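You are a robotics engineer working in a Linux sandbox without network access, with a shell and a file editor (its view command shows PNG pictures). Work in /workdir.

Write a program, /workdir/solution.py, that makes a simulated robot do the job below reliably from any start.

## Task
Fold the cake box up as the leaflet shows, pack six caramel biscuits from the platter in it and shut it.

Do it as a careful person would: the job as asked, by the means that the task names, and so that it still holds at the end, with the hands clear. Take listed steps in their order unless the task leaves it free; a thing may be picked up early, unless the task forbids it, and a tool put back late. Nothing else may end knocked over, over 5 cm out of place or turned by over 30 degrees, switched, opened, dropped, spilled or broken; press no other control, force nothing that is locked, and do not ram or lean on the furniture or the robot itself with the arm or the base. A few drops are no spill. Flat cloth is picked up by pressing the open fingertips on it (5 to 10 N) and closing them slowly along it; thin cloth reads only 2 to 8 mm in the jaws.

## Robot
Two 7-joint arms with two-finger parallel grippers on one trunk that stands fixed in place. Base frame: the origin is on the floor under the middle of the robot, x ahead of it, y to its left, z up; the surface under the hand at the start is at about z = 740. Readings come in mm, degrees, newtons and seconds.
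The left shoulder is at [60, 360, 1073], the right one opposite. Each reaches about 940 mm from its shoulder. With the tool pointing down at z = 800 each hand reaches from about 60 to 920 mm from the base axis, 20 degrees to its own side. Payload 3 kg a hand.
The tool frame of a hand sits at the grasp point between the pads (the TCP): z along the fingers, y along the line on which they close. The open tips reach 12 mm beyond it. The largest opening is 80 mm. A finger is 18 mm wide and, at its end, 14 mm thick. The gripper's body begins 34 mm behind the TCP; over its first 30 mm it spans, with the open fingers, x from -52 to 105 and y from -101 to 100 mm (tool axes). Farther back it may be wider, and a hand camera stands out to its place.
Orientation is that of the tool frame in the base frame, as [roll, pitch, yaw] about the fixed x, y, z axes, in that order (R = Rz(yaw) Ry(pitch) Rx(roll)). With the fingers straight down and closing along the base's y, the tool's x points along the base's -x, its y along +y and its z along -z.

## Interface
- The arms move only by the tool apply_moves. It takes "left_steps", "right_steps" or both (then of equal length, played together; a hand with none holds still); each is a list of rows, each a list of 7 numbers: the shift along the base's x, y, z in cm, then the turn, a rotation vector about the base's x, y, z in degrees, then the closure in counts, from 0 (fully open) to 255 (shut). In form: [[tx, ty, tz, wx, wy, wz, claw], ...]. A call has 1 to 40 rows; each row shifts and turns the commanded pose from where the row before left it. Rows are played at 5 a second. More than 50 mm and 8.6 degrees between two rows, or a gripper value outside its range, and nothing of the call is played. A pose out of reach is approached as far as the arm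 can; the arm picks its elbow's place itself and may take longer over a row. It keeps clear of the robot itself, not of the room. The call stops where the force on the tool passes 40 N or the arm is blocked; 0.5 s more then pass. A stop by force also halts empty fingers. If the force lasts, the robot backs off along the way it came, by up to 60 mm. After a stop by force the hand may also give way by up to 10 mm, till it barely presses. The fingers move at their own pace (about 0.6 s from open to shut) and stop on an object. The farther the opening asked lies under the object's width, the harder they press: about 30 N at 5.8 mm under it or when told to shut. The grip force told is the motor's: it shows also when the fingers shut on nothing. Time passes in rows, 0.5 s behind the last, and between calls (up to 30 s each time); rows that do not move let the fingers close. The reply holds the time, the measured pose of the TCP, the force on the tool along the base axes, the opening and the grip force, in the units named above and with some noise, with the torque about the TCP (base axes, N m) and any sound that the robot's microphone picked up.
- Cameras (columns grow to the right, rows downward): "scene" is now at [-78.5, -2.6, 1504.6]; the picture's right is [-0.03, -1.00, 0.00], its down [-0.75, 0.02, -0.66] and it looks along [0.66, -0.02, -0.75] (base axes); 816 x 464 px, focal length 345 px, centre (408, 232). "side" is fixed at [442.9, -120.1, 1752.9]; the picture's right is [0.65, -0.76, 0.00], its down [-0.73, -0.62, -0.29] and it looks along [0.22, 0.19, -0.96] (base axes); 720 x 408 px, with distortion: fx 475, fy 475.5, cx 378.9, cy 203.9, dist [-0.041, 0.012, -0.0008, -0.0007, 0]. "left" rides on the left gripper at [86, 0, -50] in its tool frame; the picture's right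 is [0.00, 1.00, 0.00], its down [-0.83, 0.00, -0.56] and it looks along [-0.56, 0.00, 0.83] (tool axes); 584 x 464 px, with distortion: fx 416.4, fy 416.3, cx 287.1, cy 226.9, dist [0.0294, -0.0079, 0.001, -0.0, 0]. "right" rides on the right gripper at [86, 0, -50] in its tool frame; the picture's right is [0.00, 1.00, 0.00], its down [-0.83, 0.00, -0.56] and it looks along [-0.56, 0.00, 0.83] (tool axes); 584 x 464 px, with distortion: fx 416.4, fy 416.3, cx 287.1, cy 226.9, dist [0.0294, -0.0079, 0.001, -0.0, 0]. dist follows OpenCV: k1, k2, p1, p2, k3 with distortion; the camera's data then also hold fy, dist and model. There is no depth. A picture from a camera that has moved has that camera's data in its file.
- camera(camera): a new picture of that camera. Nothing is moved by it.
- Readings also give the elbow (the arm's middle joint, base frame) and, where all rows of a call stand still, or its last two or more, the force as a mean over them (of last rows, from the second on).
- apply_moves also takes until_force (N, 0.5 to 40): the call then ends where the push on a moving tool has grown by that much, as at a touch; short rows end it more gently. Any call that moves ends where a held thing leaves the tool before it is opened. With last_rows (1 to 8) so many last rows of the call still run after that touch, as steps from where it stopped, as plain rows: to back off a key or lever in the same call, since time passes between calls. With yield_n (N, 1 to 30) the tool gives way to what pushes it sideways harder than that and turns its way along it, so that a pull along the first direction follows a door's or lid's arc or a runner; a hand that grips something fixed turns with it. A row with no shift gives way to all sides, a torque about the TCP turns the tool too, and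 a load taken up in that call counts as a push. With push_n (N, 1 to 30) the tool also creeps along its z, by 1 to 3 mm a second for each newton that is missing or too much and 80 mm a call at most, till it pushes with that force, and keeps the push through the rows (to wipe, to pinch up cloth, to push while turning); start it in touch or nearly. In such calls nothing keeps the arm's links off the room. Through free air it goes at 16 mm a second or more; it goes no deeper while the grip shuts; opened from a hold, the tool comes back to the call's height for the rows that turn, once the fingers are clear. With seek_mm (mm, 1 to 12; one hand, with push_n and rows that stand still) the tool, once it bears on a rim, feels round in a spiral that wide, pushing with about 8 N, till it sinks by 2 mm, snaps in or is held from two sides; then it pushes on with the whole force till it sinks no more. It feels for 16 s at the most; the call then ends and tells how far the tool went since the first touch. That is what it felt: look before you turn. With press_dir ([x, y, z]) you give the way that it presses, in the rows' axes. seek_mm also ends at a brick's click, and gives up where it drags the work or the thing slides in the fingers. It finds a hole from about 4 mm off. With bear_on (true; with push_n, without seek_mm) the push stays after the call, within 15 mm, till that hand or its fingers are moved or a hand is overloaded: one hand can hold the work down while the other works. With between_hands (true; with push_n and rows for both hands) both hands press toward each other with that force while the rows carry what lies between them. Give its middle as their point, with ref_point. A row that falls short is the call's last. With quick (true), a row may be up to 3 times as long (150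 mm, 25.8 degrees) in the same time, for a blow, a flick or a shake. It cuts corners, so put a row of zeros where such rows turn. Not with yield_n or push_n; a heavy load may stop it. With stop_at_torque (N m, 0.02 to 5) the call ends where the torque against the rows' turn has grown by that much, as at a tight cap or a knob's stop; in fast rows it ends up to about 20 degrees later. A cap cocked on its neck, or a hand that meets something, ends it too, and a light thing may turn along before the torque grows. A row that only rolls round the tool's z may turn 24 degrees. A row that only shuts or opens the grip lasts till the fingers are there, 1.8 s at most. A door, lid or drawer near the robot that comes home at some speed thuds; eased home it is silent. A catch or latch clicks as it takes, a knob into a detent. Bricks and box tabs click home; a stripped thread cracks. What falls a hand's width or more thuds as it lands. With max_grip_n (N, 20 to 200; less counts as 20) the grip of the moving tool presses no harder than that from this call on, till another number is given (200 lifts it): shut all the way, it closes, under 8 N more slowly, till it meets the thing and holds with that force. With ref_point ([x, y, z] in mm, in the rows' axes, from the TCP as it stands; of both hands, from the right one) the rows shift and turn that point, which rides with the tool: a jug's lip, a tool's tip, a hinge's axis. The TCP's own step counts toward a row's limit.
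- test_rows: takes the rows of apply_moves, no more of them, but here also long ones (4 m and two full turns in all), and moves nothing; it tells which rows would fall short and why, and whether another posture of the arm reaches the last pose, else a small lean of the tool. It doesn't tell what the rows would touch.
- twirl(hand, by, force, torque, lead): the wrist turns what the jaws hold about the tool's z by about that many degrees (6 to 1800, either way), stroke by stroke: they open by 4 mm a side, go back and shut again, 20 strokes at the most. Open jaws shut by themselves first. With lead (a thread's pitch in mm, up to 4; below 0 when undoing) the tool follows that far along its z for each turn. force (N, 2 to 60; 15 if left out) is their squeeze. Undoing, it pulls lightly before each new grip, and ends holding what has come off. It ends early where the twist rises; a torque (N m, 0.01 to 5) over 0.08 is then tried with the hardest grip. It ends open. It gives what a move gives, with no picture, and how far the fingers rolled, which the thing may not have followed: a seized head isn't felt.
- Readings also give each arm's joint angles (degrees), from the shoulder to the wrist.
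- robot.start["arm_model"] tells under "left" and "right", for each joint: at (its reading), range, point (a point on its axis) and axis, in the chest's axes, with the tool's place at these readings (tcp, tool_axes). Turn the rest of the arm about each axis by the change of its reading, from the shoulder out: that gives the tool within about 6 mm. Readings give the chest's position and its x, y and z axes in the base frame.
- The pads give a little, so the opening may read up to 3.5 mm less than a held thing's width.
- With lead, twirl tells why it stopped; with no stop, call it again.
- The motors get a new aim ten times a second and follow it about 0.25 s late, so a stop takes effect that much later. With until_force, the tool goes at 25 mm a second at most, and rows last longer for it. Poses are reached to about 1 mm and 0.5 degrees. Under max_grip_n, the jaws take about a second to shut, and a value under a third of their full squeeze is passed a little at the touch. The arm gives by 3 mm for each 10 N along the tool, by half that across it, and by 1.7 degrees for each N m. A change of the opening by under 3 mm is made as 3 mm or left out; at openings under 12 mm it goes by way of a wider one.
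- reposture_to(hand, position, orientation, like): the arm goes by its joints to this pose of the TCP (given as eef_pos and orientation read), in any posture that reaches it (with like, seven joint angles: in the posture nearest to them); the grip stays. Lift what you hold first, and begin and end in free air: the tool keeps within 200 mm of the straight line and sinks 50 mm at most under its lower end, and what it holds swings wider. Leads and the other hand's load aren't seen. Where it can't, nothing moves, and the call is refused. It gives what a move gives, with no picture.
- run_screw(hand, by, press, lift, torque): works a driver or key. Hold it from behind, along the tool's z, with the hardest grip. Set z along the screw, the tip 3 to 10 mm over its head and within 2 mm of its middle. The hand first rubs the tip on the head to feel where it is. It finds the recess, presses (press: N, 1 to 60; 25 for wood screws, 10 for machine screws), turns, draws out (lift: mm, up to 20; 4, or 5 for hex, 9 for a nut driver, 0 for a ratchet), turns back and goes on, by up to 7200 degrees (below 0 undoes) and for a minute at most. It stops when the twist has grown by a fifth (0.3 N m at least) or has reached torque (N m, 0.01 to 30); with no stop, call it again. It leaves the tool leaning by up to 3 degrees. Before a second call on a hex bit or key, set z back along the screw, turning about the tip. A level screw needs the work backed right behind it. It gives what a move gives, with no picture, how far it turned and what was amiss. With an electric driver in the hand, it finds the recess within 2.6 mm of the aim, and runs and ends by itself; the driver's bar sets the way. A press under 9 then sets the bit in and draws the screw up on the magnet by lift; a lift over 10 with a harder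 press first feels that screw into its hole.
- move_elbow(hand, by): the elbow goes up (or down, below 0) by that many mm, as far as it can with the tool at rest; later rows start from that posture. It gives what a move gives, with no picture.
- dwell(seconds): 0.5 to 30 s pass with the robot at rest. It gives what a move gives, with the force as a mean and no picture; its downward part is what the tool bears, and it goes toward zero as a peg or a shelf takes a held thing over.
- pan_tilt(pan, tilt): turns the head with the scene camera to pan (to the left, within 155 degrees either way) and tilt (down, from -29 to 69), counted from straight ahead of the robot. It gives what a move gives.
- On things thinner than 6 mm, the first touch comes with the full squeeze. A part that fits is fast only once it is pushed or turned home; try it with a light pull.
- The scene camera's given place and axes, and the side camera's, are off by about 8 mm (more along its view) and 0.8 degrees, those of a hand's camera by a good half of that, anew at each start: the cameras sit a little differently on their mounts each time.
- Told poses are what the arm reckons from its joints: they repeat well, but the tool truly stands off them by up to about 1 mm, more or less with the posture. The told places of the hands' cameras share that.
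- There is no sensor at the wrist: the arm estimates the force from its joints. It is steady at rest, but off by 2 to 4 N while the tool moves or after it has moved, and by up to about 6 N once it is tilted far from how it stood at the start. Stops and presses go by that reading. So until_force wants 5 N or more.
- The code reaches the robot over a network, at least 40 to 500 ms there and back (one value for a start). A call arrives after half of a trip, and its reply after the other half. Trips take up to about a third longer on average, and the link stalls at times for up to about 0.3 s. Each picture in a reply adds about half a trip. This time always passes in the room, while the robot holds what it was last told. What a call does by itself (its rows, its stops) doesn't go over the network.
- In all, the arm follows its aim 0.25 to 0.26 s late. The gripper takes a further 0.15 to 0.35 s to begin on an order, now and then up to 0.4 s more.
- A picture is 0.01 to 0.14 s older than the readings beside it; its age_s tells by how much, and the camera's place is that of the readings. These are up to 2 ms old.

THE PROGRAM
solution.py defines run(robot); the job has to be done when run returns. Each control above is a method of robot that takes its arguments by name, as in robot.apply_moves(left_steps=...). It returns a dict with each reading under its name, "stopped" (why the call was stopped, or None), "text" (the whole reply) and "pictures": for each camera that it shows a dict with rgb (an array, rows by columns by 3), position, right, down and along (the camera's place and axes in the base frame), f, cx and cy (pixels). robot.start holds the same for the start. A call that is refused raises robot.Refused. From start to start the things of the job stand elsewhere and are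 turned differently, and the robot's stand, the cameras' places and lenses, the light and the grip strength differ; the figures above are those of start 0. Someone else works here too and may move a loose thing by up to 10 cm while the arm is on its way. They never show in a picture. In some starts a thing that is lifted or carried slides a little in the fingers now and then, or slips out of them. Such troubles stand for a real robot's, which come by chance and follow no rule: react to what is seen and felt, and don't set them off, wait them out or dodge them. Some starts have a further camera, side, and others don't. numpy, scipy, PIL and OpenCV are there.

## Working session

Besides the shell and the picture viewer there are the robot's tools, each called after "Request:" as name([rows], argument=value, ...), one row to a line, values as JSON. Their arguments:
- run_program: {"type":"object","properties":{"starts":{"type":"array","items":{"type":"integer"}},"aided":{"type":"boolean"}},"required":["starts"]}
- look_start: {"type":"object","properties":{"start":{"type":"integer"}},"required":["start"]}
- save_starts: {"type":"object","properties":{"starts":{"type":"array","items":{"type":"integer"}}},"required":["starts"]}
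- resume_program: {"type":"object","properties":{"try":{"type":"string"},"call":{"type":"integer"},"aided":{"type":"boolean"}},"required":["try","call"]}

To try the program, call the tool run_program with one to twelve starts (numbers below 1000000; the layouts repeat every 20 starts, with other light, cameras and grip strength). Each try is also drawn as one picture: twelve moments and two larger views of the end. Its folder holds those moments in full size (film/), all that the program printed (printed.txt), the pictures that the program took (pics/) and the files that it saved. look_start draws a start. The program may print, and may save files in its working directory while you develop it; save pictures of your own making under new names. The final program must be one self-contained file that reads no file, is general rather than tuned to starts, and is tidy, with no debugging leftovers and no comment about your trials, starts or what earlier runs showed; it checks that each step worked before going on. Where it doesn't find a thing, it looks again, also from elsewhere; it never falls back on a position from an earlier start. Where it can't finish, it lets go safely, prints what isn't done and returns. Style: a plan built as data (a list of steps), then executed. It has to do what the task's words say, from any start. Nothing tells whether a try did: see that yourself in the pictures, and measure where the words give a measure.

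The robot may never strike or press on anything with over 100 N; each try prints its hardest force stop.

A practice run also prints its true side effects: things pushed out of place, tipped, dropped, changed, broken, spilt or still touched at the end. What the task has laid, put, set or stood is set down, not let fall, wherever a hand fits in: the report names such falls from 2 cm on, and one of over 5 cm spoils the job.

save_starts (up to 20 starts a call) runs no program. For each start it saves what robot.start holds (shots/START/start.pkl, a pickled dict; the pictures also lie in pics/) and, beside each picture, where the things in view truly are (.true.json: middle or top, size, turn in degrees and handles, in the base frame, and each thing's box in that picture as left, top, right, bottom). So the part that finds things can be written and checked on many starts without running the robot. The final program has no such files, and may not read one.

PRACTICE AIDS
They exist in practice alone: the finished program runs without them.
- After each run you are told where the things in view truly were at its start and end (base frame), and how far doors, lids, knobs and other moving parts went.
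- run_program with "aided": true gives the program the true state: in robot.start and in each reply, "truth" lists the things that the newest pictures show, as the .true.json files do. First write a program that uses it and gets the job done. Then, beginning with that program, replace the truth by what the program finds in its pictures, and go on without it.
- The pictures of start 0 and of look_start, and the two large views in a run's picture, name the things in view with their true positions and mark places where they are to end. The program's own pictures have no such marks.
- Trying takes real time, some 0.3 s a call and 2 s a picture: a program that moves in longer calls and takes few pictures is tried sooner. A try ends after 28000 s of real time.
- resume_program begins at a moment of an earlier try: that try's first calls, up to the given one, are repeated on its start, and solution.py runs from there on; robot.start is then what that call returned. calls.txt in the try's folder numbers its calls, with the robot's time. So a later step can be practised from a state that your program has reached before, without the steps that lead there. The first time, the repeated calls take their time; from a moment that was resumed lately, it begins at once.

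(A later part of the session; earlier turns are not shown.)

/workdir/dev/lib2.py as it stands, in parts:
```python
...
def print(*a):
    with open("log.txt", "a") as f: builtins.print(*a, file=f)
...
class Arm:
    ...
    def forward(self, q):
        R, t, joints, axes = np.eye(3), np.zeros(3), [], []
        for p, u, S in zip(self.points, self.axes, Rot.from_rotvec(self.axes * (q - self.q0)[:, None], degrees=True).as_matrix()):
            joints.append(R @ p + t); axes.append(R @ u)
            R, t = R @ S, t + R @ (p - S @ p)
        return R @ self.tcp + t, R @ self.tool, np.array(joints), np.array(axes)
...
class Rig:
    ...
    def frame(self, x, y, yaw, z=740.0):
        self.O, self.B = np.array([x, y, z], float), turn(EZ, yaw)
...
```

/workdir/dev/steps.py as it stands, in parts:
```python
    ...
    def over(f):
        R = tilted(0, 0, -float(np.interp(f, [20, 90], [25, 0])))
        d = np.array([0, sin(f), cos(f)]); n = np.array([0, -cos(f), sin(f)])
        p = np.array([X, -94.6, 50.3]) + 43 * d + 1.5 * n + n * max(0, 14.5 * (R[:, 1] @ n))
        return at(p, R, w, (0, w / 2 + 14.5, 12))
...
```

Request:
resume_program(try="032_start0", call=318, aided=true)

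```text
start 0: the program ran to its end; ended at 655 s after 16 calls; force stops 0; side effects: caramel cake broken; cake box lid is still touched; caramel biscuit was let fall 2 cm into its place; picture: runs/036_start0/film.png
truly, at the start (base frame, mm): cake box middle [527.0, 110.0, 741.0], turned -3.0 degrees; caramel biscuit middle [764.0, -233.0, 758.0], turned 82.0 degrees; cake box inside top [527.0, 112.0, 743.0], turned -3.0 degrees; caramel biscuit middle [775.0, -158.0, 758.0], turned 122.0 degrees; caramel biscuit middle [687.0, -223.0, 758.0], turned 162.0 degrees; caramel biscuit middle [698.0, -147.0, 758.0], turned -158.0 degrees; caramel biscuit middle [610.0, -212.0, 758.0], turned -118.0 degrees; caramel biscuit middle [621.0, -136.0, 758.0], turned -78.0 degrees; cake box right back ear middle [648.0, 222.0, 741.0], turned to 0.0 degrees (shut 90.0, open 0.0); cake box right side middle [641.0, 103.0, 741.0], turned to 0.0 degrees (shut 90.0, open 0.0); cake box right lid wing middle [645.0, 340.0, 741.0], turned to 0.0 degrees (shut 90.0, open 0.0); cake box back wall middle [534.0, 229.0, 741.0], turned to -0.0 degrees (shut 90.0, open 0.0); cake box lid middle [541.0, 343.0, 741.0], turned to 0.0 degrees (shut 90.0, open 0.0); cake box inner wall middle [516.0, -64.0, 741.0], turned to 0.0 degrees (shut 90.0, open 0.0); cake box leaflet middle [947.0, 155.0, 873.0], turned -84.0 degrees; cake box wall top middle [518.0, -37.0, 741.0], turned to -0.0 degrees (shut 90.0, open 0.0)
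truly, at the end (base frame, mm): cake box middle [519.0, 149.0, 741.0], turned 1.0 degrees; caramel biscuit middle [552.0, 203.0, 753.0], turned -102.0 degrees; caramel biscuit middle [485.0, 203.0, 753.0], turned 178.0 degrees; caramel biscuit middle [553.0, 154.0, 753.0], turned 98.0 degrees; caramel biscuit middle [611.0, -211.0, 758.0], turned -116.0 degrees; caramel biscuit middle [9348.0, -7652.0, -59990.0], turned 169.0 degrees; cake box lid middle [519.0, 163.0, 832.0], turned to 62.1 degrees (shut 90.0, open 0.0); cake box lid flap middle [521.0, 66.0, 865.0], turned to 52.5 degrees (shut 90.0, open 0.0); cake box left lid wing middle [436.0, 150.0, 816.0], turned to 94.6 degrees (shut 90.0, open 0.0); cake box left side middle [430.0, 147.0, 766.0], turned to 90.2 degrees (shut 90.0, open 0.0); cake box left back ear middle [455.0, 239.0, 766.0], turned to 89.9 degrees (shut 90.0, open 0.0); cake box back wall middle [517.0, 243.0, 766.0], turned to 90.4 degrees (shut 90.0, open 0.0); cake box wall top middle [521.0, 57.0, 791.0], turned to 80.4 degrees (shut 90.0, open 0.0); cake box right lid wing middle [602.0, 154.0, 817.0], turned to 97.7 degrees (shut 90.0, open 0.0); cake box right back ear middle [579.0, 241.0, 766.0], turned to 89.9 degrees (shut 90.0, open 0.0); cake box inner wall middle [521.0, 61.0, 768.0], turned to 98.6 degrees (shut 90.0, open 0.0)
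truly, parts that move: cake box right back ear turns from 90 (shut) to 0 (open) degrees: 0 at the start, 0 to 90 on the way, 89.9 at the end; cake box right side turns from 90 (shut) to 0 (open) degrees: 0 at the start, 0 to 90.1 on the way, 90.1 at the end; cake box right lid wing turns from 90 (shut) to 0 (open) degrees: 0 at the start, 0 to 97.7 on the way, 97.7 at the end; cake box back wall turns from 90 (shut) to 0 (open) degrees: -0 at the start, -0 to 90.5 on the way, 90.4 at the end; cake box lid turns from 90 (shut) to 0 (open) degrees: 0 at the start, -1.3 to 63.1 on the way, 62.1 at the end; cake box inner wall turns from 90 (shut) to 0 (open) degrees: 0 at the start, 0 to 98.6 on the way, 98.6 at the end; cake box wall top turns from 90 (shut) to 0 (open) degrees: -0 at the start, -0 to 80.4 on the way, 80.4 at the end; cake box left side turns from 90 (shut) to 0 (open) degrees: 89.7 at the start, 89.7 to 90.3 on the way, 90.2 at the end
```

```bash
cd /workdir && dev/L 260
```

```text
   swing left 3.9s miss 155 e 0.5 dq 210 z 212 146 146 [-138.   94.   85.  164.  -73.   80. -204.] [-128.  -76.   88.  156.   77.  117.    6.] None
[631] under: L(-42,324,-18) e(0.1,1.5,1.6)/0.7 F(-3,2,7) w0 s-72 
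[636] up: L(-39,105,218) e(1.0,0.2,0.2)/0.3 F(1,3,-0) w0 s-76 
[639] carry: L(29,87,218) e(0.8,0.3,0.6)/0.4 F(1,1,2) w0 s-74 R(-82,-34,30) e(-0.4,0.1,0.2)/0.4 F(-1,-0,-2) w3 s18 
[641] 115: L(-39,36,198) e(0.7,0.8,0.9)/0.4 F(-1,2,2) w0 s-75 
    115 | back wall 90; front wall 90; inner wall 99; n.back ear 90; n.lid wing 95; n.side 90; lid 24; lid flap 53; f.lid wing 98; wall top 80 | box ([520.0, 155.0, 741.0], 0.0, 0)
[648] top: L(-39,18,93) e(0.7,0.8,0.5)/0.4 F(-1,1,4) w0 s-74 
    top | back wall 90; inner wall 99; n.back ear 90; n.lid wing 95; n.side 90; lid 63; lid flap 52; f.back ear 90; f.lid wing 98; wall top 80 | box ([519.0, 151.0, 741.0], 1.0, 0)
   REFUSED right [555.   92.6 910. ] it found no way there; nothing moved
[655]  CLEAR 1 body/body@4: R(25,-78,158) e(-10.4,-14.7,43.9)/7.4 F(1,-0,-0) w58 s58 ['right hand out of reach, approached as far as the arm can: row 10 (row 10: the arm would meet the other arm; short by 17.0 mm and 7.0 degrees)']
```

```bash
cd /workdir && python3 - <<'E'
import pickle,numpy as np
np.set_printoptions(precision=2,suppress=True,linewidth=200)
st=pickle.load(open('shots/0/start.pkl','rb'))
print([k for k in st])
for h in ('left','right'):
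    m=st['arm_model'][h]
    print(h,m['at'],m['range'])
print(np.array(m['point'])); print(np.array(m['axis'])); print(m['tcp'],m['tool_axes'])
print({k:(v if k!='rgb' else v.shape) for k,v in st['pictures']['left'].items()})
for s in range(20):
    st=pickle.load(open(f'shots/{s}/start.pkl','rb'))
    print(s,st['chest position'],np.array(st['left_eef_pos']).round(),np.array(st['right_eef_pos']).round(),st['left_orientation'][2],st['right_orientation'][2],list(st['pictures'])[3:], round(st['pictures']['left']['f']), st['pictures']['left']['rgb'].shape[:2])
import json,glob
t=json.load(open(glob.glob('shots/0/pics/*scene.true.json')[0])); print(type(t), list(t)[:5]); 
E
cat dev/layouts.py
```

```text
['stopped', 'text', 'time', 'left_eef_pos', 'left_orientation', 'left_contact_force', 'left_ft_torque', 'left_width', 'left_gripper_force', 'left_joint angles', 'left_elbow', 'right_eef_pos', 'right_orientation', 'right_contact_force', 'right_ft_torque', 'right_width', 'right_gripper_force', 'right_joint angles', 'right_elbow', 'chest position', 'chest axes', 'head pan, tilt', 'pictures', 'arm_model']
left [9.11, 13.84, 4.87, 104.04, -1.32, 62.18, 14.43] [[-164.0, 164.0], [-99.0, 99.0], [-164.0, 164.0], [6.0, 174.0], [-164.0, 164.0], [-33.0, 179.0], [-209.0, 119.0]]
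right [10.43, -18.98, 7.42, 141.33, 2.84, 57.5, 15.98] [[-164.0, 164.0], [-99.0, 99.0], [-164.0, 164.0], [6.0, 174.0], [-164.0, 164.0], [-33.0, 179.0], [-209.0, 119.0]]
[[  60.  -360.     0. ]
 [  60.  -360.     0. ]
 [ -41.1 -378.6  298.8]
 [  33.1 -354.1  325.4]
 [ 386.  -249.1  188.8]
 [ 386.  -249.1  188.8]
 [ 470.7 -225.    81.9]]
[[ 0.    0.    1.  ]
 [-0.18  0.98  0.  ]
 [-0.32 -0.06  0.95]
 [-0.3   0.95 -0.04]
 [ 0.81  0.23 -0.54]
 [-0.27  0.96 -0.  ]
 [ 0.    0.   -1.  ]]
[470.8, -225.0, -18.1] [[-1.0, 0.0009, -0.0007], [0.0009, 1.0, 0.0], [0.0007, 0.0, -1.0]]
{'position': array([ 578.5,  214.4, 1096.9]), 'right': array([0., 1., 0.]), 'down': array([ 0.83, -0.  ,  0.56]), 'along': array([ 0.56,  0.  , -0.83]), 'f': 416.4, 'cx': 287.1, 'cy': 226.9, 'fy': 416.3, 'dist': array([ 0.03, -0.01,  0.  , -0.  ,  0.  ]), 'model': 'radial', 'age_s': 0.041, 'rgb': (464, 584, 3)}
0 [0.1, -0.0, 1073.1] [ 664.  214. 1047.] [ 471. -225. 1055.] -180.0 179.9 ['side'] 416 (464, 584)
1 [0.1, -0.0, 1073.2] [ 494.  148. 1021.] [ 459. -270. 1034.] -180.0 180.0 ['side'] 416 (464, 584)
2 [0.1, 0.1, 1073.2] [ 620.  245. 1054.] [ 514. -260. 1041.] -179.9 -180.0 ['side'] 416 (464, 584)
3 [-0.1, 0.1, 1072.9] [ 576.  134. 1077.] [ 415. -329.  998.] 180.0 179.9 ['side'] 416 (464, 584)
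4 [-0.1, -0.1, 1072.9] [ 478.  225. 1073.] [ 623. -207. 1002.] -180.0 179.9 ['side'] 416 (464, 584)
5 [-0.0, -0.0, 1073.0] [ 517.  100. 1053.] [ 448. -332. 1032.] 180.0 180.0 ['side'] 416 (464, 584)
6 [0.1, -0.1, 1073.0] [483.  42. 988.] [ 502. -437. 1028.] 180.0 -180.0 ['side'] 416 (464, 584)
7 [0.1, 0.0, 1073.2] [483.  43. 995.] [ 467. -386. 1065.] -180.0 180.0 ['side'] 416 (464, 584)
8 [0.0, -0.0, 1073.0] [ 644.  220. 1045.] [ 617. -281. 1006.] -180.0 180.0 ['side'] 416 (464, 584)
9 [0.1, 0.1, 1073.0] [ 606.  206. 1043.] [ 479. -210. 1005.] 180.0 -180.0 ['side'] 416 (464, 584)
10 [-0.1, 0.0, 1072.9] [479.  76. 982.] [ 485. -343. 1057.] -180.0 -180.0 ['side'] 416 (464, 584)
11 [-0.1, -0.0, 1073.1] [ 592.  224. 1036.] [ 482. -254. 1067.] 179.9 180.0 ['side'] 416 (464, 584)
12 [-0.2, -0.1, 1072.9] [ 531.  101. 1050.] [ 531. -250. 1001.] 179.9 -180.0 ['side'] 416 (464, 584)
13 [-0.2, 0.1, 1073.1] [ 529.  145. 1077.] [ 479. -386.  992.] -180.0 -180.0 ['side'] 416 (464, 584)
14 [0.0, 0.1, 1072.8] [ 650.  177. 1072.] [ 574. -391. 1074.] 179.9 180.0 ['side'] 416 (464, 584)
15 [0.1, 0.2, 1073.0] [ 671.  172. 1079.] [ 490. -277. 1074.] -180.0 -179.9 ['side'] 416 (464, 584)
16 [-0.0, -0.1, 1073.0] [ 579.  225. 1062.] [ 554. -299. 1013.] 180.0 -180.0 ['side'] 416 (464, 584)
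17 [0.0, -0.0, 1073.0] [ 585.  270. 1012.] [ 521. -255.  990.] 180.0 -180.0 ['side'] 416 (464, 584)
18 [0.1, -0.2, 1073.0] [655.  18. 995.] [ 412. -388. 1001.] 180.0 -180.0 ['side'] 416 (464, 584)
19 [0.1, 0.0, 1073.1] [ 664.  201. 1033.] [ 503. -252. 1029.] 179.8 180.0 ['side'] 416 (464, 584)
<class 'dict'> ['time_s', 'things']
import json,glob,pickle,numpy as np
for s in range(20):
    T={}
    for f in glob.glob(f'shots/{s}/pics/*.true.json'):
        for t in json.load(open(f))['things']: T[t['name']]=t
    st=pickle.load(open(f'shots/{s}/start.pkl','rb'))
    def d(n):
        t=T.get(n); return f"({t['centre'][0]:.0f},{t['centre'][1]:.0f}) {t['yaw']:.0f}" if t else '-'
    p=T.get('platter'); ymax=None
    if p:
        a=np.radians(p['yaw']); sx,sy=p['size'][:2]
        ymax=p['centre'][1]+abs(np.sin(a))*sx/2+abs(np.cos(a))*sy/2
        xmin=p['centre'][0]-abs(np.cos(a))*sx/2-abs(np.sin(a))*sy/2
    print(s,'box',d('cake box'),'platter',d('platter'),(round(xmin),round(ymax)) if p else '', 'leaf',d('cake box leaflet'),'side' in st['pictures'], [k for k in T if 'cake' not in k and k not in('platter','caramel biscuit')], np.round(st['left_eef_pos']),np.round(st['right_eef_pos']))
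```

```bash
cd /workdir && sed -n '/^def run/,$p' runs/025_start0/solution.py; cut -c1-170 runs/025_start0/log.txt | head -30; sed -n '/^def run/,$p' runs/024_start0/solution.py;  cut -c1-170 runs/024_start0/log.txt | head -24; python3 - <<'E'
import json,glob
for t in json.load(open(glob.glob('/workdir/shots/0/pics/*scene.true.json')[0]))['things']:
    if t['name'] in('cake box leaflet','platter','cake box lid'): print(t)
E
```

```text
def run(robot):
    a = Rig(robot)
    a.frame(464, 220, 1)
    a.width["left"] = 0
    seat(a)
    fly(a, right=low([-100, -350, 150], aim(0), 0))
    carry(a, "left", 630, 230, 90)
    reframe(a, "carried")
    let_go(a, "left", up=5)
    P = at([89.4, -40, 16], tilted(-90, 0, 0), 30)
    a.go(left=P); a.go(left=shift(P, [0, 0, 0], 0), hold=4); a.go(left=shift(P, [0, 0, -2], 0), tag="regrip")
    lid_up(a)
    R = tilted(0, -15, 0)
    fly(a, z=220, right=low([-30, 190, 140], R, 0))
    a.go(right=[low([-30, 94.6 + 110 * cos(f), 3 + 110 * sin(f)], R, 0) for f in (50, 40, 30, 20, 10, 3)], tag="flatten")
    hold(a, "right", [-30, 205], R, 15)
    a.look("flat", ["back wall", "lid"])
    a.go(right=low([-30, 200, 150], R, 0), step=20)
    a.look("free", ["back wall", "lid"])
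[354] seat: R(-10,-97,53) e(0.4,0.6,3.3)/0.3 F(-1,-2,4) w0 s7 
    seat | front wall 90; inner wall 99; n.front ear 90; n.side 90; f.back ear 86; f.side 90; wall top 80 | box ([464.0, 220.0, 741.0], 1.0, 0)
[366] carry: L(118,98,17) e(0.4,0.5,-1.1)/0.4 F(2,1,1) w3 s-1 
    carried | front wall 90; inner wall 99; n.back ear 87; f.back ear 86; f.side 90; wall top 80 | box ([631.0, 231.0, 743.0], 90.0, 1)
[374] regrip: L(90,-40,14) e(0.5,0.1,0.3)/0.3 F(0,1,5) w3 s4 
   REFUSED right [233.8 191.  860. ] it found no way there; nothing moved
[379] : R(-59,382,112) e(-18.8,-7.0,145.6)/9.9 F(-0,-1,-1) w0 s-20 ['right hand out of reach, approached as far as the arm can: row 23 (row 23: the arm would meet the oth
[384] under: R(-39,359,-33) e(0.7,0.5,0.6)/0.1 F(-2,1,4) w0 s-31 
[386] lid top CLEAR -17 fore/body@26: R(-40,337,97) e(-0.0,279.6,-157.2)/0.3 F(-1,2,-2) w0 s-23 ['right hand out of reach, approached as far as the arm can: row 9 (row 9:
    top ?back wall | front wall 90; inner wall 99; n.front ear 90; lid -4; lid flap -8; f.back ear 86; f.side 90; wall top 80 | box ([632.0, 231.0, 742.0], 90.0, 0)
[389]  CLEAR -17 fore/body@0: R(-40,109,224) e(0.3,-270.3,17.7)/0.2 F(-1,1,-2) w0 s-20 ['right hand out of reach, approached as far as the arm can: row 8 (row 8: the arm 
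    rest ?lid | front wall 90; inner wall 99; n.back ear 86; n.front ear 90; n.side 89; f.back ear 86; f.side 90; wall top 80 | box ([632.0, 231.0, 742.0], 90.0, 0)
   swing right 4.3s miss 0 e 0.1 dq 1 z 232 124 220 [ 10.  34.  49. 106. -24.  40. -21.] [ 11.  33.  48. 106. -23.  40. -22.] None
[397] flatten: R(-30,204,12) e(0.5,0.1,0.6)/0.4 F(-2,-1,-0) w0 s24 
[400] hold: R(-31,205,5) e(1.4,-1.1,6.9)/0.4 F(-3,-0,14) w0 s24 
    flat | front wall 90; inner wall 99; n.back ear 86; f.side 90; wall top 80 | box ([632.0, 231.0, 741.0], 90.0, 0)
    free ?back wall | front wall 90; inner wall 99; n.back ear 86; n.front ear 90; lid -3; f.back ear 86; f.front ear 90; f.side 90; wall top 80 | box ([632.0, 231.0, 742
def run(robot):
    a = Rig(robot)
    a.frame(464, 221, 0)
    a.width["left"] = 0
    X = -10
    def see(tag):
        print("   grip", a.last["right_gripper_force"], a.last["right_width"])
        a.snap("right", tag, True); a.look(tag, ["front wall", "wall top", "inner wall"])
    see("start")
    a.go(right=at([X, -86, 13], tilted(0, 0, 10), 30), hold=3, tag="lean"); see("lean")
    a.go(right=at([X, -89, 12], tilted(0, 0, 10), 0), hold=5, tag="shut"); see("shut")
    for l in (5, 0, -5, -10):
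        a.go(right=at([X, -90, 12], tilted(0, 0, l), 0), hold=3, tag=f"lean {l}"); see(f"lean {l}")
    a.go(right=at([X, -91, 12], tilted(0, 0, 0), 0), hold=3, tag="back"); see("back")
    a.go(right=at([X, -91, 12], tilted(0, 0, 8), 0), hold=3, tag="back"); see("back 8")
    let_go(a, "right"); see("free")
   grip 0.9 36.3
    start | front wall 90; inner wall 51; n.front ear 92; f.back ear 86; f.front ear 90; f.side 90; wall top 98 | box ([464.0, 221.0, 741.0], 0.0, 0)
[332] lean CLEAR 12 body/body@0: R(-10,-86,13) e(0.3,0.4,0.3)/0.5 F(0,4,2) w31 s10 
   grip 1.0 30.7
    lean | front wall 90; inner wall 59; n.front ear 90; n.side 90; f.back ear 86; f.front ear 90; f.side 90; wall top 98 | box ([464.0, 220.0, 741.0], 1.0, 0)
[334] shut CLEAR 15 body/body@0: R(-9,-91,14) e(0.6,-2.5,2.2)/0.6 F(-3,-6,11) w12 s10 
   grip 30.2 11.6
    shut | front wall 90; inner wall 111; n.front ear 90; f.back ear 86; f.front ear 90; f.side 90; wall top 69 | box ([465.0, 223.0, 741.0], 0.0, 0)
[336] lean 5: R(-9,-91,14) e(0.6,-0.7,1.7)/0.4 F(-0,-3,8) w10 s11 
   grip 29.8 9.9
    lean 5 | front wall 90; inner wall 111; n.front ear 90; f.back ear 86; f.front ear 90; f.side 90; wall top 69 | box ([465.0, 223.0, 741.0], 0.0, 0)
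[337] lean 0: R(-10,-91,14) e(0.3,-0.7,1.5)/0.4 F(0,-0,6) w9 s12 
   grip 30.1 8.9
    lean 0 | front wall 90; inner wall 111; n.front ear 90; f.back ear 86; f.front ear 90; f.side 90; wall top 69 | box ([464.0, 222.0, 741.0], 0.0, 0)
[339] lean -5: R(-10,-91,13) e(0.4,-0.3,1.2)/1.4 F(2,2,4) w10 s12 
   grip 30.0 9.6
    lean -5 | front wall 90; inner wall 111; n.front ear 90; f.back ear 86; f.front ear 90; f.side 90; wall top 69 | box ([464.0, 221.0, 741.0], 1.0, 0)
[341] lean -10: R(-10,-91,13) e(0.2,-0.4,1.3)/1.5 F(-1,1,8) w11 s14 
   grip 29.9 11.2
    lean -10 | front wall 90; inner wall 111; n.front ear 90; f.back ear 86; f.front ear 90; f.side 90; wall top 69 | box ([464.0, 220.0, 741.0], 1.0, 0)
[343] back: R(-10,-92,12) e(0.2,-1.0,0.2)/0.4 F(0,-1,4) w9 s12 ['heard: click, click']
   grip 30.4 9.2
    back | front wall 90; inner wall 100; n.front ear 90; f.back ear 86; f.front ear 90; f.side 90; wall top 80 | box ([464.0, 220.0, 741.0], 1.0, 0)
[345] back CLEAR 20 body/body@0: R(-10,-92,12) e(-0.1,-1.2,-0.1)/0.8 F(-2,-3,4) w11 s11 
{'name': 'cake box lid', 'centre': [541.0, 343.0, 741.0], 'moves': 'turns', 'axis': [1.0, -0.06, 0.0], 'pivot': [535.0, 254.0, 741.0], 'now': 0.0, 'shut_open': [90.0, 0.0], 'box': [237, 236, 317, 285]}
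{'name': 'cake box leaflet', 'centre': [947.0, 155.0, 873.0], 'size': [420.0, 193.0, 265.0], 'yaw': -84.0, 'tilt': 0, 'foot_top_z': [740.0, 1005.0], 'box': [285, 87, 418, 191]}
```

```bash
cd /workdir && sed -n '/^def run/,$p' runs/019_start0/solution.py; cut -c1-150 runs/019_start0/log.txt | head -42; python3 dev/layouts.py | cut -c1-90
```

```text
def run(robot):
    a = Rig(robot)
    a.frame(527, 110, 0)
    away(a, *HANDS)
    drag(a, 464, 220)
    tilt_far(a)
    reframe(a, "tilted", ["right side"])
    side_pass(a, -1, -12, 80)
    side_pass(a, 1, 18, 80)
    side_pass(a, 1, 34, 157, 20)
    side_pass(a, -1, 34, 157, 20)
    away(a, *HANDS)
    reframe(a, "sides", ["right side", "left side"])
    hold_flat(a, "left")
    ear_in(a, 1, -1, wait=15)
    ear_in(a, -1, -1, top=165)
    away(a, *HANDS)
    reframe(a, "front ears", ["right front ear", "left front ear"])
    hold_flat(a, "right")
    ear_in(a, 1, 1)
    ear_in(a, -1, 1)
    away(a, *HANDS)
    reframe(a, "back ears", ["right back ear", "left back ear"])
    drag |  | box ([527.0, 110.0, 741.0], -3.0, 0)
[8] touch: L(-1,260,6) e(-0.3,0.4,3.6)/0.4 F(-3,-0,10) w0 R(-1,-120,6) e(-0.2,0.3,2.3)/0.2 F(-0,-1,4) w0 
[12] drag: L(-95,382,6) e(1.0,0.5,3.5)/0.3 F(2,-5,12) w0 R(-74,2,6) e(-1.8,0.3,1.8)/0.4 F(1,-3,6) w0 
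    drag |  | box ([463.0, 229.0, 742.0], -2.0, 0)
[19] touch: L(-1,260,6) e(0.1,0.8,3.5)/0.3 F(-2,-2,12) w0 R(-2,-120,6) e(-1.3,1.1,2.4)/0.3 F(1,-0,4) w0 
[20] drag: L(-9,251,6) e(0.8,1.5,3.6)/0.5 F(2,1,9) w0 R(3,-129,7) e(-2.2,1.9,2.7)/0.4 F(-1,1,3) w0 
    drag |  | box ([464.0, 220.0, 742.0], 0.0, 0)
[30] pin far: L(104,60,6) e(0.3,-0.1,6.0)/0.2 F(-5,0,19) w0 R(-129,-66,-21) e(0.1,-0.8,0.2)/0.3 F(-0,0,-2) w0 
[36] tilt: R(-22,-66,177) e(-0.7,-0.8,0.3)/0.3 F(-3,-0,-3) w0 
    tilt | back wall 17; n.side 4; f.side 46 | box ([508.0, 219.0, 826.0], 1.0, 57)
[40] lower: L(104,59,21) e(-1.0,-0.7,-0.8)/0.2 F(-1,-0,2) w0 R(-129,-65,-21) e(0.7,-0.3,0.1)/0.3 F(0,-2,-1) w0 
    tilted | f.side 23 | box ([472.0, 219.0, 741.0], 1.0, 0)
[47] hold: L(-2,40,4) e(0.2,-0.4,5.8)/0.2 F(-2,-1,18) w0 
[49] under: R(-134,-41,-25) e(-0.0,-1.1,0.1)/0.2 F(0,-0,-1) w0 
[53] top: R(-105,-40,36) e(-1.0,-0.1,0.1)/0.3 F(-4,-1,-1) w0 
    top | n.side 73; f.side 23 | box ([476.0, 218.0, 741.0], 2.0, 0)
    rest | n.side 36; f.side 23 | box ([474.0, 218.0, 741.0], 2.0, 0)
[67] hold: R(-1,-41,4) e(1.5,1.9,8.7)/0.4 F(1,-1,15) w0 
[68] under: L(141,40,7) e(-0.3,-0.2,-0.3)/0.2 F(-1,-1,2) w0 
[72] top: L(105,41,35) e(0.4,0.7,-0.0)/0.2 F(4,-1,1) w0 
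    top | n.side 36; f.side 73 | box ([471.0, 219.0, 741.0], 4.0, 0)
    rest | n.side 36; f.side 37 | box ([471.0, 218.0, 741.0], 4.0, 0)
[80] hold: R(-41,-41,4) e(1.0,1.7,8.1)/0.3 F(-0,-2,14) w0 
[82] under: L(129,38,12) e(-0.9,0.3,-0.4)/0.2 F(0,-1,2) w0 
[88] top: L(61,41,25) e(2.2,0.5,3.7)/0.2 F(2,-1,11) w0 
    top | n.side 36; f.back ear -8; f.front ear -8; f.side 138 | box ([466.0, 221.0, 741.0], 7.0, 0)
    rest | n.side 36; f.side 82 | box ([466.0, 220.0, 741.0], 7.0, 0)
[122] hold: L(39,40,4) e(1.3,-1.1,5.8)/0.5 F(1,-3,19) w0 
[123] under: R(-127,-37,13) e(0.8,1.0,0.2)/0.2 F(1,-2,-1) w0 
[129] top: R(-61,-38,26) e(-2.4,1.7,3.3)/0.2 F(-8,-5,5) w0 
    top | n.back ear -10; n.front ear -10; n.side 139; f.side 82 | box ([470.0, 221.0, 741.0], 8.0, 0)
    rest | n.side 83; f.side 82 | box ([468.0, 221.0, 741.0], 8.0, 0)
    sides ?right side ?left side |  | box ([468.0, 221.0, 741.0], 8.0, 0)
[164] hold: L(-2,230,6) e(0.1,0.0,2.9)/0.6 F(-4,1,15) w0 
[172] ear 120: R(91,-84,12) e(-0.0,1.2,0.2)/0.2 F(1,-1,1) w60 
[174] ear top: R(80,-60,12) e(0.6,1.1,0.1)/0.3 F(-0,-1,-0) w24 
    top | f.side 82 | box ([420.0, 227.0, 741.0], -3.0, 0)
[198] ear 120: R(-91,-85,11) e(-0.5,0.6,-0.6)/0.1 F(0,-2,1) w60 
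[201] ear top: R(-84,-60,12) e(0.4,0.8,-0.4)/0.1 F(0,-1,2) w13 
    top | n.front ear 113; n.side 74 | box ([420.0, 227.0, 742.0], -3.0, 0)
    front ears ?left front ear |  | box ([420.0, 227.0, 742.0], -3.0, 0)
[212] hold: R(-1,-169,6) e(-0.2,2.6,2.8)/0.4 F(-2,0,11) w0 
0 box (527,110) -3 platter -  leaf (947,155) -84 True [] [ 664.  214. 1047.] [ 471. -225. 
1 box (558,197) -5 platter -  leaf - True [] [ 494.  148. 1021.] [ 459. -270. 1034.]
2 box (645,196) -12 platter (625,-122) 98 (500, -34) leaf - True [] [ 620.  245. 1054.] [ 
3 box (619,153) 12 platter (541,-261) 20 (433, -127) leaf - True [] [ 576.  134. 1077.] [ 
4 box (548,227) 15 platter (540,-124) -26 (424, 12) leaf - True ['red t-shirt'] [ 478.  22
5 box (629,163) 26 platter (546,-241) 85 (425, -158) leaf - True [] [ 517.  100. 1053.] [ 
6 box (574,10) -28 platter -  leaf - True [] [483.  42. 988.] [ 502. -437. 1028.]
7 box (587,53) 21 platter -  leaf - True [] [483.  43. 995.] [ 467. -386. 1065.]
8 box (544,237) -3 platter (547,-113) -150 (426, 24) leaf (898,194) -93 True ['red t-shirt
9 box (569,201) 7 platter (592,-81) -92 (474, -4) leaf - True [] [ 606.  206. 1043.] [ 479
10 box (550,149) -21 platter -  leaf - True [] [479.  76. 982.] [ 485. -343. 1057.]
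11 box (553,200) 15 platter (556,-151) 152 (437, -15) leaf - True [] [ 592.  224. 1036.] [
12 box (528,134) 6 platter (540,-180) -79 (413, -86) leaf - True [] [ 531.  101. 1050.] [ 
13 box (567,158) -16 platter (543,-191) 177 (464, -72) leaf - True [] [ 529.  145. 1077.] 
14 box (613,144) -11 platter -  leaf - True ['red t-shirt'] [ 650.  177. 1072.] [ 574. -39
15 box (552,170) 6 platter (581,-211) -110 (447, -103) leaf (938,119) -101 True [] [ 671. 
16 box (558,196) 19 platter (631,-96) 87 (512, -17) leaf - True ['red t-shirt'] [ 579.  22
17 box (650,203) 0 platter (575,-118) -91 (458, -43) leaf - True [] [ 585.  270. 1012.] [ 
18 box (553,56) 8 platter -  leaf (872,38) -90 True [] [655.  18. 995.] [ 412. -388. 1001.
19 box (625,242) 4 platter -  leaf (929,221) -85 True [] [ 664.  201. 1033.] [ 503. -252. 
```

```bash
mkdir -p /workdir/src && cd /workdir && cat > src/1_geometry.py <<'E'
"""Fold a cake box from its flat blank, pack six biscuits in it and shut it.

Lengths are in mm, angles in degrees and forces in N. Hand poses are given in
the box's frame: its origin lies on the table under the middle of the base,
+Y points to the lid and +Z up. "Near" parts lie at -X, "far" parts at +X.

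A crease keeps only some 55 % of its greatest bend, so whatever has to stand
by itself is folded far over. The tuck flap is left springy on purpose: it
bears on the front wall and so holds the lid down.
"""
import math
from collections import namedtuple

import cv2
import numpy as np
from scipy.optimize import least_squares
from scipy.spatial.transform import Rotation

HANDS = ("left", "right")
NEAR, FAR = -1, 1
FRONT, BACK = -1, 1
TABLE = 740.0
EX, EY, EZ = np.eye(3)


class Trouble(Exception):
    """A step went wrong: the hands back off and the step may be tried again."""


# --------------------------------------------------------------------------
# Geometry
# --------------------------------------------------------------------------

TIP = 12.0          # the fingertips reach this far beyond the TCP
FINGER_HALF = 9.0   # half a finger's width
FINGER = 14.5       # a fingertip's thickness

Pose = namedtuple("Pose", "point axes opening")


def sin(angle):
    return math.sin(math.radians(angle))


def cos(angle):
    return math.cos(math.radians(angle))


def bearing(vector):
    return math.degrees(math.atan2(vector[1], vector[0]))


def vec(*values):
    return np.array(values, float)


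def unit(vector):
    return vector / np.linalg.norm(vector, axis=-1, keepdims=True)


def turn(rotation_vector):
    return Rotation.from_rotvec(rotation_vector, degrees=True).as_matrix()


def turn_between(old, new):
    return Rotation.from_matrix(new @ old.T).as_rotvec(degrees=True)


def ramp(value, span, outputs):
    return float(np.interp(value, span, outputs))


class Place(namedtuple("Place", "x y yaw")):
    """A frame that lies on the table."""

    @property
    def origin(self):
        return vec(self.x, self.y, TABLE)

    @property
    def axes(self):
        return turn(self.yaw * EZ)

    def world(self, points):
        return self.origin + np.asarray(points, float) @ self.axes.T

    def local(self, points):
        return (points - self.origin) @ self.axes

    def world_pose(self, pose):
        return Pose(self.world(pose.point), self.axes @ pose.axes, pose.opening)

    def local_pose(self, pose):
        return Pose(self.local(pose.point), self.axes.T @ pose.axes, pose.opening)

    def toward(self, other, share):
        return Place(*(vec(*self) + share * (vec(*other) - vec(*self))))


def aim(spin, *leans):
    """Tool axes: fingers down, the camera at bearing 180 + spin, then leant.

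    Each lean is a level vector: the hand leans that way by its length."""
    axes = turn(spin * EZ) @ np.diag([-1.0, 1.0, -1.0])
    for lean in leans:
        axes = turn(np.cross(EZ, lean)) @ axes
    return axes


def tip_corners(axes, opening):
    """The corners of the fingertips, from the middle between them."""
    return np.array([[x, sign * (opening / 2 + y), 0] for x in (-FINGER_HALF, FINGER_HALF)
                     for sign in (-1, 1) for y in (0, FINGER)]) @ axes.T


def at(point, axes, opening=0.0, spot=(0, 0)):
    """The pose that puts a spot (tool x, y) of the fingertips' plane on a point."""
    return Pose(vec(*point) - axes @ vec(*spot, TIP), axes, opening)


def standing(x, y, z, axes, opening=0.0):
    """The pose over x, y whose lowest fingertip corner is at height z."""
    return at((x, y, z - tip_corners(axes, opening)[:, 2].min()), axes, opening)


def shift(pose, by=0.0, opening=None):
    return Pose(pose.point + by, pose.axes, pose.opening if opening is None else opening)


def raised(pose, height):
    return shift(pose, max(0.0, height - pose.point[2]) * EZ)


E
cat > src/2_arms.py <<'E'
# --------------------------------------------------------------------------
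# The arms
# --------------------------------------------------------------------------

def angle_about(axis, old, new):
    """The turns about an axis that take vectors to others."""
    along = (old @ axis) * (new @ axis)
    return np.degrees(np.arctan2(np.cross(old, new) @ axis, (old * new).sum(-1) - along))


def two_turns(outer, inner, old, new, branch):
    """The turns about two square axes that take vectors to others (NaN if none)."""
    a, b = (new @ outer)[..., None], (old @ inner)[..., None]
    rest = (new * new).sum(-1, keepdims=True) - a * a - b * b
    middle = a * outer + b * inner + branch * np.sqrt(np.where(rest > 0, rest, np.nan)) * np.cross(outer, inner)
    return angle_about(outer, middle, new), angle_about(inner, old, middle)


class Arm:
    """Kinematics of one arm, used to choose where its elbow goes."""

    def __init__(self, start, hand):
        model = start["arm_model"][hand]
        chest = np.array(start["chest axes"]).T
        self.outward = 1 if hand == "left" else -1
        self.zero, self.range = vec(*model["at"]), np.array(model["range"], float)
        self.points = np.array(model["point"]) @ chest.T + start["chest position"]
        self.axes = unit(np.array(model["axis"]) @ chest.T)
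        self.tcp = chest @ model["tcp"] + start["chest position"]
        self.tool = chest @ np.array(model["tool_axes"]).T
        self.shoulder = self.points[0]

    def spin(self, joint, angles):
        return Rotation.from_rotvec(np.nan_to_num(angles)[:, None] * self.axes[joint], degrees=True)

    def postures(self, pose):
        """Joint readings that reach a pose, and how far out each has its elbow."""
        shoulder, elbow, wrist, flange = self.points[[0, 3, 4, 6]]
        axes = self.axes
        roll = np.arange(*self.range[6], 1.0) - self.zero[6]
        tool = Rotation.from_matrix(pose.axes @ self.tool.T)
        hand = tool * self.spin(6, -roll)
        reach = pose.point + tool.apply(flange - self.tcp) + hand.apply(wrist - flange) - shoulder
        fore, upper = wrist - elbow, shoulder - elbow
        cosine = (fore @ fore + upper @ upper - (reach * reach).sum(1)) / (2 * math.sqrt((fore @ fore) * (upper @ upper)))
        bent = angle_about(axes[3], fore, upper)
        bend = bent - np.sign(bent) * np.degrees(np.arccos(np.where(np.abs(cosine) < 1, cosine, np.nan)))
        to_shoulder = self.spin(3, -bend).apply(upper) - fore
        line = unit(reach)
        left = unit(np.cross(EZ, line))
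        found, swivels = [], []
        for wrist_branch in (-1, 1):
            q5, q6 = two_turns(axes[4], axes[5], hand.inv().apply(-reach), to_shoulder, wrist_branch)
            arm = hand * (self.spin(3, bend) * self.spin(4, q5) * self.spin(5, q6)).inv()
            out = arm.apply(-upper)
            swivel = np.arctan2(self.outward * (out * left).sum(1), (out * np.cross(line, left)).sum(1))
            for shoulder_branch in (-1, 1):
                q1, q2 = two_turns(axes[0], axes[1], axes[2], arm.apply(axes[2]), shoulder_branch)
                rest = (self.spin(0, q1) * self.spin(1, q2)).inv() * arm
                q3 = angle_about(axes[2], axes[3], rest.apply(axes[3]))
                found.append(np.column_stack([q1, q2, q3, bend, q5, q6, roll]) + self.zero)
                swivels.append(np.degrees(swivel))
        low, high = self.range.T
        joints = (np.vstack(found) - low) % 360 + low
        valid = (joints < high).all(1)
        return joints[valid], np.concatenate(swivels)[valid]

    def posture(self, pose, elbow):
        """An easy posture for a pose, with the elbow about so many degrees out."""
        joints, swivels = self.postures(pose)
        if not len(joints):
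            raise Trouble("a pose is out of reach")
        room = np.minimum(joints - self.range[:, 0], self.range[:, 1] - joints)
        cost = (np.abs(swivels - elbow) + 2 * np.maximum(0, 18 - room).sum(1)
                + 0.1 * np.abs(joints[:, [2, 4]]).sum(1) + 30 * (joints[:, 1] < 0))
        return joints[cost.argmin()]


class Hands:
    """Moves both hands through poses that are given in `frame`."""

    CRUISE = 150.0

    def __init__(self, robot):
        self.robot = robot
        self.readings = robot.start
        self.arms = {hand: Arm(robot.start, hand) for hand in HANDS}
        self.frame = Place(0.0, 0.0, 0.0)
        self.aims = {hand: self.measured(hand, min(80.0, self.width(hand))) for hand in HANDS}
        self.clicks = 0

    def width(self, hand):
        return self.readings[hand + "_width"]

    def force(self, hand):
        return vec(*self.readings[hand + "_contact_force"])

    def measured(self, hand, opening):
        axes = Rotation.from_euler("xyz", self.readings[hand + "_orientation"], degrees=True).as_matrix()
        return Pose(vec(*self.readings[hand + "_eef_pos"]), axes, opening)

    def here(self, hand):
        return self.frame.local_pose(self.aims[hand])

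    def call(self, control, **arguments):
        try:
            self.readings = getattr(self.robot, control)(**arguments)
        except self.robot.Refused as refusal:
            raise Trouble(f"a move was refused: {refusal}") from refusal
        self.clicks += self.readings["text"].count("click")
        if self.readings["stopped"]:
            self.give_up_aims(HANDS, f"a move was stopped: {self.readings['stopped']}")

    def give_up_aims(self, hands, why):
        for hand in hands:
            self.aims[hand] = self.measured(hand, self.aims[hand].opening)
        raise Trouble(why)

    def go(self, pace=40.0, rest=0, grip=None, **paths):
        """Move hands together, each to a pose or along a list of them.

        A row is at most `pace` long; `rest` rows without motion follow."""
        paths = {hand: [path] if isinstance(path, Pose) else path for hand, path in paths.items()}
        aims = dict(self.aims)
        rows = {hand: [] for hand in paths}
        for index in range(max(map(len, paths.values()))):
            goals = {hand: self.frame.world_pose(path[min(index, len(path) - 1)]) for hand, path in paths.items()}
            moves = {hand: (goal.point - aims[hand].point, turn_between(aims[hand].axes, goal.axes))
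                     for hand, goal in goals.items()}
            count = max(1, *(math.ceil(max(np.linalg.norm(way) / pace, np.linalg.norm(twist) / 8.0))
                             for way, twist in moves.values()))
            for hand, (way, twist) in moves.items():
                for opening in np.linspace(aims[hand].opening, goals[hand].opening, count + 1)[1:]:
                    rows[hand].append(vec(*(way / count / 10), *(twist / count), 255 * (1 - opening / 80)).tolist())
            aims.update(goals)
        for steps in rows.values():
            steps += [[0.0] * 6 + steps[-1][6:]] * rest
        options = {"max_grip_n": grip} if grip else {}
        for hand in paths:
            self.aims[hand] = shift(self.aims[hand], opening=aims[hand].opening)
        for first in range(0, max(map(len, rows.values())), 40):
            self.call("apply_moves", **{hand + "_steps": steps[first:first + 40] for hand, steps in rows.items()}, **options)
        self.aims = aims
        for hand in paths:
            miss = np.linalg.norm(self.measured(hand, 0).point - aims[hand].point)
            if miss > 5 + 0.6 * np.linalg.norm(self.force(hand)):
                self.give_up_aims([hand], f"the {hand} hand fell short by {miss:.0f} mm")

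    def wait(self, seconds):
        self.call("dwell", seconds=seconds)

    def fly(self, hand, pose, elbow=25.0):
        """Rise, then go by the joints to the cruising height over a pose."""
        if self.here(hand).point[2] < self.CRUISE - 10:
            self.go(**{hand: raised(self.here(hand), self.CRUISE)})
        goal = self.frame.world_pose(raised(pose, self.CRUISE))
        self.call("reposture_to", hand=hand, position=goal.point.tolist(),
                  orientation=Rotation.from_matrix(goal.axes).as_euler("xyz", degrees=True).tolist(),
                  like=self.arms[hand].posture(goal, elbow).tolist())
        self.aims[hand] = self.measured(hand, self.aims[hand].opening)
        if abs(self.aims[hand].opening - pose.opening) > 1:
            self.jaws(hand, pose.opening)

    def jaws(self, hand, opening, grip=None):
        self.go(rest=2, grip=grip, **{hand: shift(self.here(hand), opening=opening)})

    def pressing(self, hand, pose, depth):
        """An aim so far under a pose on the card that the hand bears on it without creeping."""
        home = unit((self.frame.local(self.arms[hand].shoulder) - pose.point) * [1, 1, 0])
        return shift(pose, depth * (home / 3 - EZ))

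    def press(self, hand, pose, force):
        """Bear on the card at a pose with about the given force."""
        unloaded, depth = self.force(hand)[2], force / 3
        for _ in range(4):
            self.go(pace=4, rest=1, **{hand: self.pressing(hand, pose, depth)})
            lack = force - (self.force(hand)[2] - unloaded)
            if abs(lack) < 2.5:
                return
            depth += np.clip(lack / 2.4, -3, 5)
        if lack > force / 2:
            raise Trouble("the card was not felt under the hand")

    def carry(self, hands, places, pace=15.0):
        """Take the frame through some places, and these hands along with it."""
        held = {hand: self.here(hand) for hand in hands}
        self.go(pace=pace, **{hand: [self.frame.local_pose(place.world_pose(pose)) for place in places]
                              for hand, pose in held.items()})
        self.frame = places[-1]

    def back_off(self):
        """Let go, draw the fingers out along themselves and lift both hands."""
        for hand in HANDS:
            pose = self.here(hand)
            if pose.point[2] > self.CRUISE + 20:
                continue
            try:
                if self.readings[hand + "_gripper_force"] > 5 and self.width(hand) > 1.5:
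                    self.jaws(hand, self.width(hand) + 12)
                out = shift(self.here(hand), -60 * pose.axes[:, 2])
                self.go(pace=15, **{hand: [out, raised(out, self.CRUISE)]})
            except Trouble as trouble:
                print(f"while backing off: {trouble}")


E
cat > /tmp/t.py <<'E'
exec(open('/workdir/src/1_geometry.py').read()+open('/workdir/src/2_arms.py').read())
import pickle,time,sys
sys.path.insert(0,'/workdir/dev'); import lib2
np.set_printoptions(precision=1,suppress=True,linewidth=200)
st=pickle.load(open('/workdir/shots/0/start.pkl','rb'))
for h,p,R,e in (("left",(369,461,850),aim(105,38*unit(vec(-.26,.97,0))),25),("right",(555,92,910),aim(180,7*EY),25),("right",(470,-225,1054),aim(0),0),("left",(464,495,960),aim(-90),25)):
    A=Arm(st,h); t=time.time(); q=A.posture(Pose(vec(*p),R,0),e); t=time.time()-t
    L=lib2.Arm(st,h); f=L.forward(q)
    print(q,f[0],np.linalg.norm(turn_between(f[1],R)),L.swivel(f[2]),t)
E
python3 /tmp/t.py
```

```text
[-128.    25.2   88.6  162.8   18.4   32.9   52. ] [368.9 461.  850. ] 3.451765048748258e-14 25.316723860723947 0.0073125362396240234
[  12.5   40.8   38.6   91.9  -32.8   63.7 -118. ] [555.  92. 910.] 5.0620488355570556e-14 24.156585439139242 0.0065670013427734375
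[ 17.5 -18.9   0.7 141.5   0.3  57.3  18. ] [ 470. -225. 1054.] 1.8805353102583123e-14 -0.2763295529079705 0.0065004825592041016
[-132.5   26.4  112.7  147.5  -33.3   48.4  -84. ] [463.9 495.  960. ] 9.420386424186558e-15 25.1547822400165 0.006478548049926758
```

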